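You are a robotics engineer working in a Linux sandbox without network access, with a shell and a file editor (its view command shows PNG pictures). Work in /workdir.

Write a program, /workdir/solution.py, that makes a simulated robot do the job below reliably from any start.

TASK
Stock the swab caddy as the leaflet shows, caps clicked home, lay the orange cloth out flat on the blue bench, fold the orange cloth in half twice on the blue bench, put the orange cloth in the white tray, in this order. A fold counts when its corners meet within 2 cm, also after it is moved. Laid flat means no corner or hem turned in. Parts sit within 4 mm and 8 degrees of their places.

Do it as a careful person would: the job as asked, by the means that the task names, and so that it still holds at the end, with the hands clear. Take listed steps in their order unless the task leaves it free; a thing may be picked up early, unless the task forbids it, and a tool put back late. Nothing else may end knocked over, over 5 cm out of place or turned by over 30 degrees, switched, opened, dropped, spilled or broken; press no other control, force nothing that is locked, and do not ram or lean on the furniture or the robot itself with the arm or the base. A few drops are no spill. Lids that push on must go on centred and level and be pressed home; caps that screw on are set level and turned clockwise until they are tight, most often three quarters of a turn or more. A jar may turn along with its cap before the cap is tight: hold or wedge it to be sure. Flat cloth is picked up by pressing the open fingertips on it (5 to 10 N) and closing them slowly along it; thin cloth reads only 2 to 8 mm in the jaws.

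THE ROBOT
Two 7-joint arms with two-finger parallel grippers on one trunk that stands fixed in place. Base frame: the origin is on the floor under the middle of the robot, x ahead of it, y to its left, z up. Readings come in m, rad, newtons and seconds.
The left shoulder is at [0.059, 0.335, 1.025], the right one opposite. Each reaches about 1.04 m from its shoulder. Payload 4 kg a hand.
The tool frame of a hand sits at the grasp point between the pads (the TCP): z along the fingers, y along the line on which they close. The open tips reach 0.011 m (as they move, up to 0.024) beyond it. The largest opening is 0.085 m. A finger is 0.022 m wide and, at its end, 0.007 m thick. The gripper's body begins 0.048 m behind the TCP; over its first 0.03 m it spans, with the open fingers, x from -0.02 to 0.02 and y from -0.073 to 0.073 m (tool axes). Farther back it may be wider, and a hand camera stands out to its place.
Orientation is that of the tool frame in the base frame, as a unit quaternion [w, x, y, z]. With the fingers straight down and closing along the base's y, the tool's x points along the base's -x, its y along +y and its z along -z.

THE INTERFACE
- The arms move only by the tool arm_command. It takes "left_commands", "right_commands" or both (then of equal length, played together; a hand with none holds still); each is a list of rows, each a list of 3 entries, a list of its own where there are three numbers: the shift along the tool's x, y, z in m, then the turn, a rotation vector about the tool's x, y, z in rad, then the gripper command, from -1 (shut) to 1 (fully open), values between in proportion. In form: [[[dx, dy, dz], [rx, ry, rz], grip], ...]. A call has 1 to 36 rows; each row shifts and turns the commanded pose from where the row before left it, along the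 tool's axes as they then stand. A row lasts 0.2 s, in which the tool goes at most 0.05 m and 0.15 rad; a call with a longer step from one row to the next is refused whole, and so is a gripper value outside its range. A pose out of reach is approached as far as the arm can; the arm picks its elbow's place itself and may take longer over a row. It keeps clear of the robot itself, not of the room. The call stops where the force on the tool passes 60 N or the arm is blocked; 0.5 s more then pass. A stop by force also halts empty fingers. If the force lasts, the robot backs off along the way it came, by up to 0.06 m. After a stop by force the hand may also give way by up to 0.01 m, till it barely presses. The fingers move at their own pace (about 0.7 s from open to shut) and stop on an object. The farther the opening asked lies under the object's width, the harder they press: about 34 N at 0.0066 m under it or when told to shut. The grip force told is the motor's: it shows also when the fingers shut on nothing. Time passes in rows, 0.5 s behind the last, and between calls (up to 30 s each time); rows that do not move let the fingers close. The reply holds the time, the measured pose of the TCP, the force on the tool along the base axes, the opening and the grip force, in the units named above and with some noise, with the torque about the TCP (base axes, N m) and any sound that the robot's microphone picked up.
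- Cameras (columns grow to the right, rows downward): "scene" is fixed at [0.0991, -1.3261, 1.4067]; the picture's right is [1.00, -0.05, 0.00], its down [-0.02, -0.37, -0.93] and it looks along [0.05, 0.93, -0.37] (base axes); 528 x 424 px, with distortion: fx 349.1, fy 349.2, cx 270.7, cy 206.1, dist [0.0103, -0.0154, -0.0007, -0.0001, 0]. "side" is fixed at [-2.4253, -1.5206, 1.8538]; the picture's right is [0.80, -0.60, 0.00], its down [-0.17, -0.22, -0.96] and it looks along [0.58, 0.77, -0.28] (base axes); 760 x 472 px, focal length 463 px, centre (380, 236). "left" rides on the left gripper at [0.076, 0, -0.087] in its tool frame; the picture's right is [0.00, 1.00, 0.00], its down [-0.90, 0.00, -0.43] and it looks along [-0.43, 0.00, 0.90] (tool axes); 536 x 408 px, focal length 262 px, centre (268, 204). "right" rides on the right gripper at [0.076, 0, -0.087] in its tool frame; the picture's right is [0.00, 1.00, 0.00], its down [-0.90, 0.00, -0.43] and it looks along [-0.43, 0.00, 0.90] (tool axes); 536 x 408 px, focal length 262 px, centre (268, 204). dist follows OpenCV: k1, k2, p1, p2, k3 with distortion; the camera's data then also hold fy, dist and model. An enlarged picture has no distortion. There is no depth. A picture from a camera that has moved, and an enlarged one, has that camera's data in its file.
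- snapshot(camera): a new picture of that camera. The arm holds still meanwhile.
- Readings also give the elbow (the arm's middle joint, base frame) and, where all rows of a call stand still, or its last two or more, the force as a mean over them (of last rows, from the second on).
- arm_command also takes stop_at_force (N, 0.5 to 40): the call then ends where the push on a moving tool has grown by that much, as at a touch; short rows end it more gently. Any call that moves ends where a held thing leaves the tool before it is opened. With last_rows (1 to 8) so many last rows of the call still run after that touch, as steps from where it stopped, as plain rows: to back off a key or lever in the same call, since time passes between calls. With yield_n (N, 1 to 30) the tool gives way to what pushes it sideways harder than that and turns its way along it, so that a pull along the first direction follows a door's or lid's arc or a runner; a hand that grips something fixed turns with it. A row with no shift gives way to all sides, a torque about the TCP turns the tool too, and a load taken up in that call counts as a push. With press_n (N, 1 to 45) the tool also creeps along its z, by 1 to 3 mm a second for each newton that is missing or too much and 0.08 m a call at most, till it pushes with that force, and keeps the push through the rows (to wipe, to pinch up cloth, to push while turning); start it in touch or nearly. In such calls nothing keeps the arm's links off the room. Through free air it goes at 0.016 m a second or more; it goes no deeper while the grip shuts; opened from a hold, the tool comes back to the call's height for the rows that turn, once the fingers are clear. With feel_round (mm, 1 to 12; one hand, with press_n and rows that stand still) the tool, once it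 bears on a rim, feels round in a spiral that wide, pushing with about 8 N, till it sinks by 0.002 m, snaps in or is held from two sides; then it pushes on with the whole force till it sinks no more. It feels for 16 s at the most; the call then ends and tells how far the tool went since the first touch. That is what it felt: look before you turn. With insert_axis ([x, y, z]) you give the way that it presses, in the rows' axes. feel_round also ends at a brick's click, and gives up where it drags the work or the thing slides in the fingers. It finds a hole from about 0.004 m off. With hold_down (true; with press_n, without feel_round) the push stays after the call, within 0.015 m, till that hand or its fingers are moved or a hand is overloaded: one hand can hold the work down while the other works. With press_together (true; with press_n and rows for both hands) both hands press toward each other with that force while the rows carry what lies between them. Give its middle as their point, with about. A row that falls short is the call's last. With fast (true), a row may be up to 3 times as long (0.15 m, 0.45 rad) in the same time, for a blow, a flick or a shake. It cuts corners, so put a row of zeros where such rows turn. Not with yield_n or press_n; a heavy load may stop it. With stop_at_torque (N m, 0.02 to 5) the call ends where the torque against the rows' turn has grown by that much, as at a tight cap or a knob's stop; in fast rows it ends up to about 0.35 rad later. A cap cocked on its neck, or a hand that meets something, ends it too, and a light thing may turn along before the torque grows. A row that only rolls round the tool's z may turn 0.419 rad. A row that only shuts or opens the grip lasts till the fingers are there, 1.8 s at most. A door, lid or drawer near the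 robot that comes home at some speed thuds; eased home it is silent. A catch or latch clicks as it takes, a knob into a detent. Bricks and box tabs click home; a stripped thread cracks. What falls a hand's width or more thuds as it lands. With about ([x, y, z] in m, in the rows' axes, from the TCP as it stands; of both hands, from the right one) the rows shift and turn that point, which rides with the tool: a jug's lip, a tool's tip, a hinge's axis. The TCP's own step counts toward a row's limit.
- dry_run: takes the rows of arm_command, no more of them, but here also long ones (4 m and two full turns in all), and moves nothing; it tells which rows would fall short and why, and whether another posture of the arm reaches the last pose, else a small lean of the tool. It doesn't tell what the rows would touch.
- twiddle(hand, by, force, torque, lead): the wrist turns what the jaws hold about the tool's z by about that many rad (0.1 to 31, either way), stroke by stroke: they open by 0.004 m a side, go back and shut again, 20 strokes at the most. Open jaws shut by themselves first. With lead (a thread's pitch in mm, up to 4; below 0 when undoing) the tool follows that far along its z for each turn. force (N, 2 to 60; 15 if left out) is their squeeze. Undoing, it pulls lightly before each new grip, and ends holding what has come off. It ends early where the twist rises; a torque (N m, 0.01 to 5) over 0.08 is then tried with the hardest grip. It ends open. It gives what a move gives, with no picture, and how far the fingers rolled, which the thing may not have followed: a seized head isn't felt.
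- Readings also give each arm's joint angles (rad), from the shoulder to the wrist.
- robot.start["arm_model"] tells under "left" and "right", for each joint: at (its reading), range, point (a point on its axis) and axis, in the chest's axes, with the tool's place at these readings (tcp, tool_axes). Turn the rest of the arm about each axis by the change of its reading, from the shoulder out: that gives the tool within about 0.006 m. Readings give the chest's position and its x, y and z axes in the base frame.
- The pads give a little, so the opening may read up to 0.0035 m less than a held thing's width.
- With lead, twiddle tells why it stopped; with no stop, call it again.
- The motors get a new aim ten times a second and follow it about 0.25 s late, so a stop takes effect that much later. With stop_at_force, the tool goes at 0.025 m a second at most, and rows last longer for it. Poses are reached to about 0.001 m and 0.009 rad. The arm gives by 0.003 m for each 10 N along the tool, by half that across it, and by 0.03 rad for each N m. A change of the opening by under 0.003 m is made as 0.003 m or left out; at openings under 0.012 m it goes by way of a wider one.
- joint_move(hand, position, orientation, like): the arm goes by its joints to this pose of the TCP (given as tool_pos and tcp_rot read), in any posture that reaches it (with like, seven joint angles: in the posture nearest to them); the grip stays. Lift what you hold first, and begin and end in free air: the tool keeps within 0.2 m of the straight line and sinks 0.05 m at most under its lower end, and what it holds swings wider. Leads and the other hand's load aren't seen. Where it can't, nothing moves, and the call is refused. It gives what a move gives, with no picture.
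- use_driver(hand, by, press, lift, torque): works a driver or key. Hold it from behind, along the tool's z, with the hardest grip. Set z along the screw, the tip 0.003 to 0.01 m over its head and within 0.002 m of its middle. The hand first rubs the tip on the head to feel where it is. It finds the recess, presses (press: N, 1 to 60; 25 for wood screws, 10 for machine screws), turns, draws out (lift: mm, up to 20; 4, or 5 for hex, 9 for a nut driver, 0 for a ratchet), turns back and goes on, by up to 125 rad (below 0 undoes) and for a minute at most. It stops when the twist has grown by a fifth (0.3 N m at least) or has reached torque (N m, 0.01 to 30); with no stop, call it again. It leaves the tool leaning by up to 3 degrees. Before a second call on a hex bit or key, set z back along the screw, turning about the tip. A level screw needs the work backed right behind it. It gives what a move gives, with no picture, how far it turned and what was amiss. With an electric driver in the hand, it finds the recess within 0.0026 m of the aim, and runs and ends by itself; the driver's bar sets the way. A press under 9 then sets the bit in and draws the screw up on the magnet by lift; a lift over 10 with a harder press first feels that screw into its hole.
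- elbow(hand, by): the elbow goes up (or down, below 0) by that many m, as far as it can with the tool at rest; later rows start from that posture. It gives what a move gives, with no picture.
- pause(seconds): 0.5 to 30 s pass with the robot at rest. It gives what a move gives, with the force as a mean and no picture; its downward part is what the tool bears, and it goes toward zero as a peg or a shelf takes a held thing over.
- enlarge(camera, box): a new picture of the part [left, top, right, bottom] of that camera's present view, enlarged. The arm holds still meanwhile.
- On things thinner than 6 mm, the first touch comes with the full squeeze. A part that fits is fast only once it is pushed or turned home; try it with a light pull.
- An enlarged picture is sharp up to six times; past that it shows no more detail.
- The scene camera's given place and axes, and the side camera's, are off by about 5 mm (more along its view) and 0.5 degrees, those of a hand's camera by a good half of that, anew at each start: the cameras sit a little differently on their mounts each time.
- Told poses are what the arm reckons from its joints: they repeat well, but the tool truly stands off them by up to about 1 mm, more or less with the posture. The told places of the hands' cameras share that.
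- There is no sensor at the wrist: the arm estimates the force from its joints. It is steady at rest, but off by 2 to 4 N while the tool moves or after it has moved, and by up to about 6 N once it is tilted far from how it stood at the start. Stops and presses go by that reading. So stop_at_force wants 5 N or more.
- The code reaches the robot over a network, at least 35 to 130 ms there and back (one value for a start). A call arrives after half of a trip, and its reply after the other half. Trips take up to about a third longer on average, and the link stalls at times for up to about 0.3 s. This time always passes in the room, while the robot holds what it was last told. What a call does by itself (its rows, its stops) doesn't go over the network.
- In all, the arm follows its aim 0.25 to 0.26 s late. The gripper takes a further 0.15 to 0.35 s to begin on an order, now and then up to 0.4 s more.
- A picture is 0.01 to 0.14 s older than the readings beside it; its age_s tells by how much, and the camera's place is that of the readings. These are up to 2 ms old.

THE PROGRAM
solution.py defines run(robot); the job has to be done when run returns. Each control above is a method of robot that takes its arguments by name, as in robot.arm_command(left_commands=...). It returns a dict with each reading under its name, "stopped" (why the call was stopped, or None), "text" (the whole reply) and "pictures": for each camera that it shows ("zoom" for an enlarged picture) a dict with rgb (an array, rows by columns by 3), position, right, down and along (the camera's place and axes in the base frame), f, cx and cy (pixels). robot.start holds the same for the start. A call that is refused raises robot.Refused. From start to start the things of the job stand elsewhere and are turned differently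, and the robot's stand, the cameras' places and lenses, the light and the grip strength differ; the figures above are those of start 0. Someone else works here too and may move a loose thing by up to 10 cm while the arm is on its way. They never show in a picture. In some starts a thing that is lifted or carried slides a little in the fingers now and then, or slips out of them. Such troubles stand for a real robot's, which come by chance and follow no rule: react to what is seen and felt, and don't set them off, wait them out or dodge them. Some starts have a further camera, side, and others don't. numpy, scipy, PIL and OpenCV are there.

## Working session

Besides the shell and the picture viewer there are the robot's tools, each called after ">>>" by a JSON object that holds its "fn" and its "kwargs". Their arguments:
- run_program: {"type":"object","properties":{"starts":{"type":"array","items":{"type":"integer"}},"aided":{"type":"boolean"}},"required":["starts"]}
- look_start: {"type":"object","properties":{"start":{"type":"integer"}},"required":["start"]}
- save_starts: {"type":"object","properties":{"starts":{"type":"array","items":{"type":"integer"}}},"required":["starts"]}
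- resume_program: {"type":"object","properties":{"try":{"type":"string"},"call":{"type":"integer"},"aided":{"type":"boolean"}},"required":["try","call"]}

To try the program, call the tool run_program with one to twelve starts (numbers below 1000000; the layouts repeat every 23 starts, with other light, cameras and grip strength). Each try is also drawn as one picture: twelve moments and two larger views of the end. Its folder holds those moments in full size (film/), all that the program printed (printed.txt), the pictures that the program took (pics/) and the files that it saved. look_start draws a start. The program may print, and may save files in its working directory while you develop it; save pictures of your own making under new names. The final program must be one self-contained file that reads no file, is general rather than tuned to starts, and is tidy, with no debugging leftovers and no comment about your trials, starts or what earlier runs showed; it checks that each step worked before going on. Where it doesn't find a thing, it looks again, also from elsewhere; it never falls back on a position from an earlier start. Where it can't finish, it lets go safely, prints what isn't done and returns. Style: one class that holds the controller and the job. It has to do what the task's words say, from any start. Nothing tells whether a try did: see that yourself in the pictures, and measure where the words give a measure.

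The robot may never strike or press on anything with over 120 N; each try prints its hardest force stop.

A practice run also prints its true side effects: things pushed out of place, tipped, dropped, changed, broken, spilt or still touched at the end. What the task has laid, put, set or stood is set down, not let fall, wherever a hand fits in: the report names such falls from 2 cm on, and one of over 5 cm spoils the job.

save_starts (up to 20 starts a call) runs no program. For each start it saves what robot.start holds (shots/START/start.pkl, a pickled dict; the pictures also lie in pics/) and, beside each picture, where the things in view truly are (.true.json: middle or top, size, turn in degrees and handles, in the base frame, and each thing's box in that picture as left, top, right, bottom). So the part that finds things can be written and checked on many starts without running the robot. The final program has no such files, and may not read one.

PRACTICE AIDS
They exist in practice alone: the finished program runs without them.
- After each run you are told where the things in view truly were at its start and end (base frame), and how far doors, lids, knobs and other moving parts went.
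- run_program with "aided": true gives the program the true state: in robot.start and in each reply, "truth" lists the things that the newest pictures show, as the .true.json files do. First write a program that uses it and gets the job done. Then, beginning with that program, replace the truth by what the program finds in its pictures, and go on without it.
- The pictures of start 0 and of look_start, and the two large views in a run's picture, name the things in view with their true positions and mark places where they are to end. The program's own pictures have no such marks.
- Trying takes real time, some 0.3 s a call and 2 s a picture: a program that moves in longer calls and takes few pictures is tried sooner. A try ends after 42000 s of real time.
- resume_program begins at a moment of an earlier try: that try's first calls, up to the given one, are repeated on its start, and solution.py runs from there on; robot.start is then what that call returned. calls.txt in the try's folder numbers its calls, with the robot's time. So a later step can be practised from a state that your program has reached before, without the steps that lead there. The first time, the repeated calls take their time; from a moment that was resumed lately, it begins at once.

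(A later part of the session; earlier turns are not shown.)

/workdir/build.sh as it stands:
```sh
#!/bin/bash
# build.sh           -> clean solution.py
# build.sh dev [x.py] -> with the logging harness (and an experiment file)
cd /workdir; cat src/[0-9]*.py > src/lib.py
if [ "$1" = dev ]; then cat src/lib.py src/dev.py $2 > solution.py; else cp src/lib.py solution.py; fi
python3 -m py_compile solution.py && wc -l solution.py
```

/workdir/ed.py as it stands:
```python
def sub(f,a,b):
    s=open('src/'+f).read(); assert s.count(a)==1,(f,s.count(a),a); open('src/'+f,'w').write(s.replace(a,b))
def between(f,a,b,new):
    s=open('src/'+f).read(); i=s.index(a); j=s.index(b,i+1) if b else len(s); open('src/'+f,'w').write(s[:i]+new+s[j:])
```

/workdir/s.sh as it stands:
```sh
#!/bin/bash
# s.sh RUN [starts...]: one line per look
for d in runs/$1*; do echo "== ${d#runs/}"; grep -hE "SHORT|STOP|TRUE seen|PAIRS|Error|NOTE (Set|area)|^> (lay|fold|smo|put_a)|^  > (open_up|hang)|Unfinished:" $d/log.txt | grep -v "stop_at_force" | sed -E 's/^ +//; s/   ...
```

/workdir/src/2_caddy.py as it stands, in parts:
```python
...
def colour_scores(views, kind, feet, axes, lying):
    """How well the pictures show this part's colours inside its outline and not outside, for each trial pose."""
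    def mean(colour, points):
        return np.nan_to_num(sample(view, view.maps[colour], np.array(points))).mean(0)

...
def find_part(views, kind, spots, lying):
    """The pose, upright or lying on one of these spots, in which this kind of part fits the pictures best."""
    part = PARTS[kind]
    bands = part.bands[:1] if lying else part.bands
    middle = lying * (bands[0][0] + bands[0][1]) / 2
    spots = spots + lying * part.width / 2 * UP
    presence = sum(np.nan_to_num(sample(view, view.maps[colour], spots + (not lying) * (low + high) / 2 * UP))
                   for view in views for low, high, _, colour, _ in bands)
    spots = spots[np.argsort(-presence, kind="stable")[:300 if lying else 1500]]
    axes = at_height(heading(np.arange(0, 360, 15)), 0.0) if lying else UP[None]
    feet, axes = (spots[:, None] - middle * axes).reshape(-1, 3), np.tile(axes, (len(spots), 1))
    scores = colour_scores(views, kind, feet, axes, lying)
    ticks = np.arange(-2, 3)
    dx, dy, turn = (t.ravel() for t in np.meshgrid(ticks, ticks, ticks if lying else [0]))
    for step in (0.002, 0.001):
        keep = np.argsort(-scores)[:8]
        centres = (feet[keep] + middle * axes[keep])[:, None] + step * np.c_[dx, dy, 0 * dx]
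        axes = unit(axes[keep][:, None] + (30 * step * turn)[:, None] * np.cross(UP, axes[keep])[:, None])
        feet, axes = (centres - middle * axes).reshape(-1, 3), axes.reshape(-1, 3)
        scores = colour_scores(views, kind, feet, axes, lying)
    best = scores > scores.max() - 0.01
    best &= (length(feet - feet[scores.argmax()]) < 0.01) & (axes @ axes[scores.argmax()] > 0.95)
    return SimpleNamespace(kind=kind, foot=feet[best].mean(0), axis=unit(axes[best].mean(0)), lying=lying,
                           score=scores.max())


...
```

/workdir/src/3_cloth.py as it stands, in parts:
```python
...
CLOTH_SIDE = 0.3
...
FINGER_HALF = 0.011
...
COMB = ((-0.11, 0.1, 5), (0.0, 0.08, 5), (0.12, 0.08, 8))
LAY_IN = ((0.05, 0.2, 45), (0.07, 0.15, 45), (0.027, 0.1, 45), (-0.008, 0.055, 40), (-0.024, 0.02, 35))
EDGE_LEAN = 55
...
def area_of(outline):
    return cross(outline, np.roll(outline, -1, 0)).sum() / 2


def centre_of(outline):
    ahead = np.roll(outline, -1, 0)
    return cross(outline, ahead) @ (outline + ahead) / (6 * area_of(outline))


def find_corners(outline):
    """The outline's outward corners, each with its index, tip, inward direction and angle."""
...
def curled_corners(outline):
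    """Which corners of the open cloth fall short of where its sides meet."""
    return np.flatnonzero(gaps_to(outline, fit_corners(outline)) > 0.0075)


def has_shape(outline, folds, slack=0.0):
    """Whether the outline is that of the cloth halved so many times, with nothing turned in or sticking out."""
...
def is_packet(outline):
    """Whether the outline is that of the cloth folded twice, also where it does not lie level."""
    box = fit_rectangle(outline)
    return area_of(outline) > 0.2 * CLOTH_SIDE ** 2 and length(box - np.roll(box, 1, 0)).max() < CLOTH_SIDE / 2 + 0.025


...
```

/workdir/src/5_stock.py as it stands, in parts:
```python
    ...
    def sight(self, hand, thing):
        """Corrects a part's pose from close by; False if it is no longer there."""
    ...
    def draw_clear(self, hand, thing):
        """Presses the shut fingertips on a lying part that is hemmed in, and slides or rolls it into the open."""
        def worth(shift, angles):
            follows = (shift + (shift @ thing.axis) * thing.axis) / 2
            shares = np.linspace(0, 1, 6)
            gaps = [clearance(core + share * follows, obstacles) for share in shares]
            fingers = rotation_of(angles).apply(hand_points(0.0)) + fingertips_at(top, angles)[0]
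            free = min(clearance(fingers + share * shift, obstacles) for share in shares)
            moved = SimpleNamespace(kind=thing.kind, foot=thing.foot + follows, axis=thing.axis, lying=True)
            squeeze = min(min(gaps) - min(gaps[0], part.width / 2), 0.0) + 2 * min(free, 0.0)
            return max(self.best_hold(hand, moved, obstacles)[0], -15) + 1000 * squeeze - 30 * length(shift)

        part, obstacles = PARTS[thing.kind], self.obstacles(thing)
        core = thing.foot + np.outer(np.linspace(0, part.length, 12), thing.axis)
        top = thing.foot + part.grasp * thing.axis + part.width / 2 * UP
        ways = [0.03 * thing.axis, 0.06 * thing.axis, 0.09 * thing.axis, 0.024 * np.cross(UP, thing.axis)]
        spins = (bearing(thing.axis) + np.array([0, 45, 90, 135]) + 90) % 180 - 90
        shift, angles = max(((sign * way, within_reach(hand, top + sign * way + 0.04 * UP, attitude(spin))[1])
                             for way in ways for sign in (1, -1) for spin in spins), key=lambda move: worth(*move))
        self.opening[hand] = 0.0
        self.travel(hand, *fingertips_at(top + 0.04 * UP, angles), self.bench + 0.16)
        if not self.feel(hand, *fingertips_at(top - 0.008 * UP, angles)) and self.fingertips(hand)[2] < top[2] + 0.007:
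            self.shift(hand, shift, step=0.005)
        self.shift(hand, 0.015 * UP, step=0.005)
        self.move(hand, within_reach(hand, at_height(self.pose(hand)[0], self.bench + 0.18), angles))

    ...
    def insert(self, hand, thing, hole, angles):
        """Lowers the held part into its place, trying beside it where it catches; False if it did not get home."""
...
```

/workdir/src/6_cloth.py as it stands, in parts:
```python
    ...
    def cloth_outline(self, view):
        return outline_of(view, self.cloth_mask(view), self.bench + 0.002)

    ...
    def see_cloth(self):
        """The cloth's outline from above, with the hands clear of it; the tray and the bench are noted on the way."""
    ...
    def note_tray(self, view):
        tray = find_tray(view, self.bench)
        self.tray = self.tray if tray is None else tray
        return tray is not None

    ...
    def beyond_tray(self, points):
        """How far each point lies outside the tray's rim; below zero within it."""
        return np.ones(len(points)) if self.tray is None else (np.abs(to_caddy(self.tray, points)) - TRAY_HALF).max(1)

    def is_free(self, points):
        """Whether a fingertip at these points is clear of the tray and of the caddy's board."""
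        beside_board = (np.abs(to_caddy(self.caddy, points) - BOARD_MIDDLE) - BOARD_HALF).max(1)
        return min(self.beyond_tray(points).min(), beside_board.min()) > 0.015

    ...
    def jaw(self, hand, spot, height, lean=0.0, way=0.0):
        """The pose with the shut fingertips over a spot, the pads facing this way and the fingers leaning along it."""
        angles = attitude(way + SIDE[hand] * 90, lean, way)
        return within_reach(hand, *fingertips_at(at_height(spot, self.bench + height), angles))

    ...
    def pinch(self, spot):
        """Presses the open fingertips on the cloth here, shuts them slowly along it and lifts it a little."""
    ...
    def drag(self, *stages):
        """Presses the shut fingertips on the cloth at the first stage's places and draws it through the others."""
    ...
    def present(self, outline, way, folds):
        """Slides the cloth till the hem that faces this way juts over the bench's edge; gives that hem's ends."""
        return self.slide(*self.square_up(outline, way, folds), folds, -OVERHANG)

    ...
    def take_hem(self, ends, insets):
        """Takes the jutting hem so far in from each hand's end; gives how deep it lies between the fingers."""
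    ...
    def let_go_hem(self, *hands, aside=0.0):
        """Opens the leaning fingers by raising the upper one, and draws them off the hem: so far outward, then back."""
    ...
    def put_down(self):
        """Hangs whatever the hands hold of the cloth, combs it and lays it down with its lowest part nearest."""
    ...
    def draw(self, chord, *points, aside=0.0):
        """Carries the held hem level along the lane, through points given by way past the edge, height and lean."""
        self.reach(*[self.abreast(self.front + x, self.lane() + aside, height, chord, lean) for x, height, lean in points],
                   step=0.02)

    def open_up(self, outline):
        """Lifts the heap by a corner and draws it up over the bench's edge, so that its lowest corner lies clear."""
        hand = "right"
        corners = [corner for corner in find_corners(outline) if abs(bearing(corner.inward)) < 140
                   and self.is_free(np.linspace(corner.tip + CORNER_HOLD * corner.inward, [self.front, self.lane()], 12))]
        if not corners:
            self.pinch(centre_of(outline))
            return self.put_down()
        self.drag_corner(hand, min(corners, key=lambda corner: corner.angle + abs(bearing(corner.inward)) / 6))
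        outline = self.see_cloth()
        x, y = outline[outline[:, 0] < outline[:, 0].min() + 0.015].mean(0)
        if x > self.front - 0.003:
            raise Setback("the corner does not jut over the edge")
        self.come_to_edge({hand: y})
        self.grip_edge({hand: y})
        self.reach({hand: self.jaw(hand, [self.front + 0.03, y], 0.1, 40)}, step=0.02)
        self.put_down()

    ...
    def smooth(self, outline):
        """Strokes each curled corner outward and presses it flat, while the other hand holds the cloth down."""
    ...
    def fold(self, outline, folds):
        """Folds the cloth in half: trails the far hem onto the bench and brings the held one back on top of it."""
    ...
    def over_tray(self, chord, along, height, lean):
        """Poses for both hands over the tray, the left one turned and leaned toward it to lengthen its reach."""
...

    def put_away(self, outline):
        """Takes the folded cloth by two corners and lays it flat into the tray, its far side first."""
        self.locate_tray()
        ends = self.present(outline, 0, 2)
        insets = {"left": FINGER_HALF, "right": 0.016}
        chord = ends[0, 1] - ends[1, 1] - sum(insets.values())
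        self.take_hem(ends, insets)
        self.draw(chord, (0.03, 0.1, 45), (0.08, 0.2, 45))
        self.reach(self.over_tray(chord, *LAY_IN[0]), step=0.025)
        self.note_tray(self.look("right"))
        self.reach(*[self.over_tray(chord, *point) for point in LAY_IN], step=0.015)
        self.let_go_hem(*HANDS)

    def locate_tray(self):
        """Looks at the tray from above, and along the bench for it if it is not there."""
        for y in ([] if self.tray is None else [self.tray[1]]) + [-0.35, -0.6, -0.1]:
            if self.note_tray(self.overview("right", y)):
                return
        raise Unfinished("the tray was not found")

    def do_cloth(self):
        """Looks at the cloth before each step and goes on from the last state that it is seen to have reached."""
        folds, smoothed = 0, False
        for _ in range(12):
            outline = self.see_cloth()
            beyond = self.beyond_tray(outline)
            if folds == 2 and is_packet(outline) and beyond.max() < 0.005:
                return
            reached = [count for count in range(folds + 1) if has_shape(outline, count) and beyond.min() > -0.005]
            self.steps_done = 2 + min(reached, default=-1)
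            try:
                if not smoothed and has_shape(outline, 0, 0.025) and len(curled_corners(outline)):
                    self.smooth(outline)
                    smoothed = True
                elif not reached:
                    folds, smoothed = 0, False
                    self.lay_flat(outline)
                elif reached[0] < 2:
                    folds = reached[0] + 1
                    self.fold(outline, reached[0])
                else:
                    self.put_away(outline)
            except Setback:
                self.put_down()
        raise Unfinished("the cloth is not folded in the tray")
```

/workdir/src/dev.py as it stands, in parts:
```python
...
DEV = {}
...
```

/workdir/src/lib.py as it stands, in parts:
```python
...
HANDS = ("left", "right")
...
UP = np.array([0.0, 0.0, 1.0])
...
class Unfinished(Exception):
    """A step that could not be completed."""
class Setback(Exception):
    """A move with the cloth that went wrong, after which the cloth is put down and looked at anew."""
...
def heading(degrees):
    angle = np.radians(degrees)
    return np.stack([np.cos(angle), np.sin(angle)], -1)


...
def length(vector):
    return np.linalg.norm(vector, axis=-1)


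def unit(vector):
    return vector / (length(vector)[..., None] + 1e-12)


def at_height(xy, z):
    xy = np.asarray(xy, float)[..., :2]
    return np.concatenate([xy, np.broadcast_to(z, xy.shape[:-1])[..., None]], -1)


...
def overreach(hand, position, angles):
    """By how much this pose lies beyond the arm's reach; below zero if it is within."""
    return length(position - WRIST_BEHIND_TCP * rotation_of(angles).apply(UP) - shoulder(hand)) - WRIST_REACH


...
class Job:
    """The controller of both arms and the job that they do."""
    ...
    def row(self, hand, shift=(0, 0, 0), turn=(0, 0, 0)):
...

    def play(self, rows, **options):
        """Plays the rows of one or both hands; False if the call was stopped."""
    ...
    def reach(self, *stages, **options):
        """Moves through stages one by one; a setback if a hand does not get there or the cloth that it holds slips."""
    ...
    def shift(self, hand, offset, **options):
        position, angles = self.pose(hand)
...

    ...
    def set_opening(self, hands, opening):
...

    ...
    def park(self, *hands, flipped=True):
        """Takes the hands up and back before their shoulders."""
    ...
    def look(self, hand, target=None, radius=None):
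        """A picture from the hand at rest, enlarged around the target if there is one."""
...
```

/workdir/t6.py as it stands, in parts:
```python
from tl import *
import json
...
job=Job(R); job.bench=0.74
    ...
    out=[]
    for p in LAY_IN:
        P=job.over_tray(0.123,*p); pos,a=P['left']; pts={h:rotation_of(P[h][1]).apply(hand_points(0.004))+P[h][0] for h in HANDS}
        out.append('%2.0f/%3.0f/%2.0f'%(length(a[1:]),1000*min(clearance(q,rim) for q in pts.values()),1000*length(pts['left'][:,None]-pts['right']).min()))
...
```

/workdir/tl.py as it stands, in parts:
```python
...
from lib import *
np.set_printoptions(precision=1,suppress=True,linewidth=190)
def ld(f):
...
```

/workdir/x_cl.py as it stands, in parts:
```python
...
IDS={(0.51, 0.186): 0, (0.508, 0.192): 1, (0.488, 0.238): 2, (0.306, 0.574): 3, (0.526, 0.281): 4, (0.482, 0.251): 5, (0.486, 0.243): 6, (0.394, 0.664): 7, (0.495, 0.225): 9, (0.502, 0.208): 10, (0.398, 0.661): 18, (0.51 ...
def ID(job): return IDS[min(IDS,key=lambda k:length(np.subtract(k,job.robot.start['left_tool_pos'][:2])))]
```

```bash
cd /workdir && python3 - <<'E'
from ed import *
sub('3_cloth.py','LAY_IN = ((0.05, 0.2, 45), (0.07, 0.15, 45), (0.027, 0.1, 45), (-0.008, 0.055, 40), (-0.024, 0.02, 35))','LAY_IN = np.array([(0.06, 0.2, 45), (0.07, 0.147, 45), (0.027, 0.1, 45), (-0.008, 0.055, 40), (-0.024, 0.02, 35)])')
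sub('2_caddy.py','''    axes = at_height(heading(np.arange(0, 360, 15)), 0.0) if lying else UP[None]
    feet, axes = (spots[:, None] - middle * axes).reshape(-1, 3), np.tile(axes, (len(spots), 1))
    scores = colour_scores(views, kind, feet, axes, lying)
''','''    for spacing in (15, 2):
        axes = at_height(heading(np.arange(0, 360, spacing)), 0.0) if lying else UP[None]
        feet, axes = (spots[:, None] - middle * axes).reshape(-1, 3), np.tile(axes, (len(spots), 1))
        scores = colour_scores(views, kind, feet, axes, lying)
        spots = spots[np.argsort(-scores.reshape(len(spots), -1).max(1))[:16]]
''')
sub('5_stock.py','self.shift(hand, shift, step=0.005)','self.shift(hand, shift, step=0.005, press_n=5)')
sub('6_cloth.py','''        if not corners:
            self.pinch(centre_of(outline))
            return self.put_down()
''','''        if not corners:
            return self.shake_out(outline)
''')
sub('6_cloth.py','''    def open_up(self, outline):''','''    def shake_out(self, outline):
        """Pinches the top layer near a corner and lifts the cloth by it, so that its folds fall open."""
        spots = [corner.tip + 0.05 * corner.inward for corner in find_corners(outline)]
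        self.pinch(min((spot for spot in spots if self.is_free(spot[None])), key=sum, default=centre_of(outline)))
        self.put_down()

    def open_up(self, outline):''')
between('6_cloth.py','    def put_away(self, outline):','    def locate_tray','''    def way_into_tray(self, chord):
        """The stages that lay the held cloth into the tray, as near to its middle as the left arm reaches."""
        for short in np.arange(0.0, 0.045, 0.005):
            stages = [self.over_tray(chord, *point) for point in LAY_IN - [short, 0, 0]]
            if all(overreach("left", *stage["left"]) < -0.005 for stage in stages):
                break
        return stages

    def put_away(self, outline):
        """Takes the folded cloth by two corners and lays it flat into the tray, its far side first."""
        self.locate_tray()
        ends = self.present(outline, 0, 2)
        insets = {"left": FINGER_HALF, "right": 0.016}
        chord = ends[0, 1] - ends[1, 1] - sum(insets.values())
        self.take_hem(ends, insets)
        self.draw(chord, (0.03, 0.1, 45), (0.08, 0.2, 45))
        self.reach(self.way_into_tray(chord)[0], step=0.025)
        self.note_tray(self.look("right"))
        self.reach(*self.way_into_tray(chord), step=0.015)
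        self.let_go_hem(*HANDS)

    def centre_in_tray(self, outline):
        """Slides the folded cloth under a fingertip off the tray's wall and into its middle."""
        start = centre_of(outline)
        ahead = 0.035 * unit(self.tray[:2] - start)
        self.park("right")
        self.opening["right"] = 0.0
        self.reach(*[{"right": self.jaw("right", start + ahead, height)} for height in (0.14, 0.04)])
        self.drag(*[{"right": (spot + ahead, 0)} for spot in (start, self.tray[:2])])

''')
between('6_cloth.py','    def do_cloth(self):',None,'''    def do_cloth(self):
        """Looks at the cloth before each step and goes on from the last state that it is seen to have reached."""
        folds, smoothed, centred, area = 0, False, False, 0.0
        for _ in range(24):
            outline = self.see_cloth()
            beyond = self.beyond_tray(outline)
            in_tray = folds == 2 and is_packet(outline) and beyond.mean() < -0.01
            if in_tray and beyond.max() < (0.005 if centred else -0.008):
                return
            reached = [count for count in range(folds + 1) if has_shape(outline, count) and beyond.min() > -0.005]
            stuck, area = area_of(outline) < min(area + 0.003, 0.6 * CLOTH_SIDE ** 2), area_of(outline)
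            self.steps_done = 2 + min(reached, default=-1)
            try:
                if in_tray and not centred:
                    self.centre_in_tray(outline)
                    centred = True
                elif not smoothed and has_shape(outline, 0, 0.025) and len(curled_corners(outline)):
                    self.smooth(outline)
                    smoothed = True
                elif not reached:
                    folds, smoothed, centred, area = 0, False, False, area * (not stuck)
                    (self.shake_out if stuck else self.lay_flat)(outline)
                elif reached[0] < 2:
                    folds = reached[0] + 1
                    self.fold(outline, reached[0])
                else:
                    self.put_away(outline)
            except Setback:
                self.put_down()
        raise Unfinished("the cloth is not folded in the tray")
''')
E
./build.sh; sed -i 's/for p in LAY_IN:/for P in job.way_into_tray(0.123):/; s/P=job.over_tray(0.123,\*p); //; s/,.over %.0f.*$/,job.way_into_tray(0.123)[1]["right"][0]-job.over_tray(0.123,*LAY_IN[1])["right"][0])/' t6.py; sed -i 's/precision=1/precision=3/' tl.py; python3 t6.py; python3 - <<'E'
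import sys; sys.path.insert(0,'/workdir')
from tl import *
class R: start={}
for s in (7,9,12,18,22):
    D=ld(sorted(glob.glob(f'runs/068_start{s}/*see_cloth.pkl'))[-1]); job=Job(R); vars(job).update(D['job']); job.note_tray(D['view']); o=job.cloth_outline(D['view']); b=job.beyond_tray(o); print(s,b.max(),b.mean(),is_packet(o))
D=ld('runs/068_start3/0219_sight.pkl'); job=Job(R); vars(job).update(D['job']); job.look=lambda *a:D['view']
th=SimpleNamespace(kind='swab',foot=np.array([0.6664,0.2764,0.7566]),axis=np.array([-0.7848,-0.6198,0]),lying=True); t=time.time(); print(job.sight('left',th),th,time.time()-t)
E
timeout 500 python3 t.py
```

```text
1669 solution.py
1 [ 743. -400.   25.] 67/154/88 67/101/88 62/ 63/87 57/ 29/84 55/  2/83 [0. 0. 0.]
2 [ 707. -367.   27.] 56/168/83 56/115/83 56/ 68/83 50/ 31/79 44/ 11/73 [0. 0. 0.]
3 [ 700. -371.  175.] 56/168/77 56/115/77 56/ 68/77 50/ 31/74 44/ 11/69 [0. 0. 0.]
4 [ 777. -335.    3.] 62/163/85 62/110/85 56/ 68/83 50/ 31/79 44/ 11/73 [0. 0. 0.]
5 [ 718. -308.   20.] 56/168/83 56/115/83 56/ 68/83 50/ 31/79 44/ 11/73 [0. 0. 0.]
7 [ 764. -300.  141.] 60/166/56 62/110/59 56/ 68/53 50/ 28/50 44/ 13/47 [0. 0. 0.]
9 [ 728. -435.  179.] 72/147/87 76/ 88/88 60/ 66/84 52/ 33/79 50/  6/77 [-0.01   0.002  0.   ]
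12 [ 697. -402.   24.] 58/168/85 58/115/85 56/ 68/83 50/ 31/79 47/  8/77 [0. 0. 0.]
15 [ 760. -388.  166.] 72/147/76 78/ 86/79 58/ 68/69 50/ 30/66 46/  9/63 [-0.014  0.006  0.   ]
18 [ 660. -360.  163.] 56/168/65 56/115/65 56/ 68/65 50/ 31/61 44/ 11/57 [0. 0. 0.]
20 [ 687. -416.   11.] 58/168/84 58/115/84 56/ 68/83 50/ 31/79 44/ 11/73 [0. 0. 0.]
22 [ 714. -301.   23.] 56/168/83 56/115/83 56/ 68/83 50/ 31/79 44/ 11/73 [0. 0. 0.]
7 -0.018244997996944026 -0.03277130758246775 True
9 -0.0005589191654960107 -0.030126580847465865 True
12 -0.0013237036972601895 -0.029296081477151112 True
18 -0.004003982895418853 -0.03198684333831381 True
22 -0.005515634509548423 -0.03230245576023413 True
True namespace(kind='swab', foot=array([0.666, 0.277, 0.757]), axis=array([-0.777, -0.629,  0.   ]), lying=True) 0.05044698715209961
065_start18 0163_survey [([0.658, 0.199, 0.757], 101.0)]
    [('swab', [657, 199, 757], 12, 0.58)]
    aside torch [ 0. 20.  0.]
    0.1s
023_start17 0077_survey [([0.708, 0.268, 0.757], 3.0)]
    [('tube', [708, 268, 756], -87, 0.62)]
    aside torch [ 0. 20.  0.]
    0.1s
066_start0 0063_survey []
    [('tube', [600, 325, 785], False, 0.71)]
066_start1 0115_survey [([0.616, 0.343, 0.757], -116.0)]
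    [('swab', [604, 200, 786], False, 0.97), ('swab', [615, 344, 757], -25, 0.84)]
    aside swab [-25.489  18.053  -8.607]
    0.1s
066_start4 0063_survey [([0.784, 0.315, 0.79], -98.0)]
    [('tube', [784, 315, 790], -10, 0.8), ('tube', [601, 325, 785], False, 0.68)]
    aside tube [-9.717  9.857 -1.688]
    0.1s
066_start4 0169_survey [([0.796, 0.325, 0.79], -67.0), ([0.647, 0.355, 0.757], 70.0)]
    [('tube', [798, 325, 790], -157, 0.79), ('tube', [647, 356, 756], -20, 0.6)]
    aside tube [-157.065    9.209    3.897]
    0.1s
066_start6 0173_survey [([0.762, 0.321, 0.757], 0.0)]
    [('swab', [761, 319, 757], 92, 0.76)]
    draw [-88.283   0.      0.   ]
    shift [-1.797 59.973  0.   ]
    0.4s
066_start0 0107_survey []
    []
start0/0099 tube 0.36 | start0/0116 tube 0.33 | start0/0137 tube 0.4 | start1/0155 swab 0.98 | start6/0165 swab 0.7 | start6/0182 swab 0.66 | start6/0199 swab 0.69 | start6/0216 swab 0.67 | start6/0233 swab 0.66 | start6/0250 swab 0.69 | start6/0267 swab 0.71 | start6/0284 swab 0.65 | start6/0301 swab 0.65 | start6/0318 swab 0.65 | start3/0270 brush 1.0 | start3/0275 brush 0.95 | 
```

```bash
cd /workdir && python3 - <<'E'
import pickle,glob
D={}
for f in sorted(glob.glob('shots/*/start.pkl'),key=lambda f:int(f.split('/')[1])):
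    s=pickle.load(open(f,'rb')); D[int(f.split('/')[1])]=(s['left_tool_pos'],s['right_tool_pos'])
for k,v in D.items(): print(k,v)
E
```

```text
0 ([0.5101, 0.1865, 1.0454], [0.4216, -0.1838, 1.0893])
1 ([0.5081, 0.192, 1.0263], [0.4986, -0.2157, 1.0568])
2 ([0.4884, 0.2381, 1.0351], [0.4951, -0.2249, 1.0229])
3 ([0.3061, 0.5735, 1.1005], [0.499, -0.215, 1.0318])
4 ([0.5261, 0.2808, 1.0385], [0.4893, -0.2364, 1.042])
5 ([0.4816, 0.2514, 1.0156], [0.5088, -0.1908, 1.0381])
6 ([0.4861, 0.243, 1.0594], [0.4345, -0.1501, 1.0552])
7 ([0.3941, 0.6636, 1.0091], [0.5035, -0.2037, 1.0389])
8 ([0.3974, 0.6621, 1.0046], [0.4277, -0.1688, 1.1019])
9 ([0.4955, 0.2249, 1.0406], [0.4908, -0.2336, 1.0464])
10 ([0.5017, 0.2082, 1.026], [0.4361, -0.1441, 1.0892])
11 ([0.3979, 0.6606, 1.0113], [0.4348, -0.1499, 1.0968])
12 ([0.5142, 0.1761, 1.0363], [0.5181, -0.1644, 1.0109])
13 ([0.5093, 0.1905, 1.0414], [0.4242, -0.1774, 1.0872])
14 ([0.307, 0.5763, 1.0956], [0.4311, -0.159, 1.0645])
15 ([0.3087, 0.574, 1.0751], [0.4944, -0.2261, 1.0462])
16 ([0.4263, 0.171, 1.0967], [0.4306, -0.1607, 1.0721])
17 ([0.4841, 0.2458, 1.0231], [0.4274, -0.1703, 1.0811])
18 ([0.3978, 0.6614, 1.0033], [0.5035, -0.2052, 1.0534])
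19 ([0.3974, 0.662, 1.0116], [0.4274, -0.1701, 1.1001])
20 ([0.3101, 0.5728, 1.0569], [0.5165, -0.1694, 1.0205])
21 ([0.4953, 0.2233, 1.0289], [0.4266, -0.1717, 1.0628])
22 ([0.3064, 0.5764, 1.0611], [0.5076, -0.1949, 1.0124])
```

```bash
cd /workdir && python3 - <<'E'
import pickle,glob,re
D={}
for f in sorted(glob.glob('shots/*/start.pkl'),key=lambda f:int(f.split('/')[1])):
    s=pickle.load(open(f,'rb')); D[tuple(s['left_tool_pos']+s['right_tool_pos'])]=int(f.split('/')[1])
s=open('x_cl.py').read(); i=s.index('IDS=')
open('x_cl.py','w').write(s[:i]+f'IDS={D}\n'+"_ID=[]\ndef ID(job):\n    return IDS[min(IDS,key=lambda k:length(np.subtract(k,job.robot.start['left_tool_pos']+job.robot.start['right_tool_pos'])))]\n")
E
cat > x_fail.py <<'E'
PH=[None]
_fold,_put,_draw,_shape=Job.fold,Job.put_away,Job.draw,has_shape
def fold(job,o,n):
    PH[0]='fold%d'%n; r=_fold(job,o,n); PH[0]='after%d'%n; PH.append(job); return r
def put(job,o): PH[0]='put'; return _put(job,o)
def draw(job,chord,*points,**k):
    f=FAIL.get(ID(job))
    if f and f[0]==PH[0]:
        del FAIL[ID(job)]; _draw(job,chord,*points[:2],**k); job.set_opening(f[1],0.03); job.play({h:[job.row(h)]*3 for h in f[1]}); job.set_opening(f[1],0.0); raise Setback('made to slip')
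    return _draw(job,chord,*points,**k)
_lf=Job.shake_out
def has_shape(o,n,slack=0.0):
    if len(PH)>1 and FAIL.get(ID(PH[1]),[0])[0]==PH[0]: return False
    return _shape(o,n,slack)
def shake(job,o):
    if str(PH[0]).startswith('after'): FAIL.pop(ID(job),None)
    return _lf(job,o)
Job.fold,Job.put_away,Job.draw,Job.shake_out=fold,put,draw,shake
E
sed -i 's/^DROPS=.*//' x_drop.py
cat > x1.py <<'E'
DROPS={0:{'swab':0.25,'cap':0.7},7:{'tube':0.15,'brush':0.8},8:{'spray':0.6,'vial':0.8,'torch':0.8}}
FAIL={2:('fold0',['left']),3:('fold1',['right']),6:('put',['left','right']),10:('put',['right']),4:('after1',),12:('after0',)}
DEV['quiet']|={'over_tray','way_into_tray'}
E
sed -i 's/\^> (lay|fold|smo|put_a)/^> (lay|fold|smo|put_a|shake|centre)/; s/(open_up|hang)|/(open_up|hang|shake)|/' s.sh
./build.sh dev "x_cl.py x1.py x_drop.py x_fail.py"
```

```text
1805 solution.py
```

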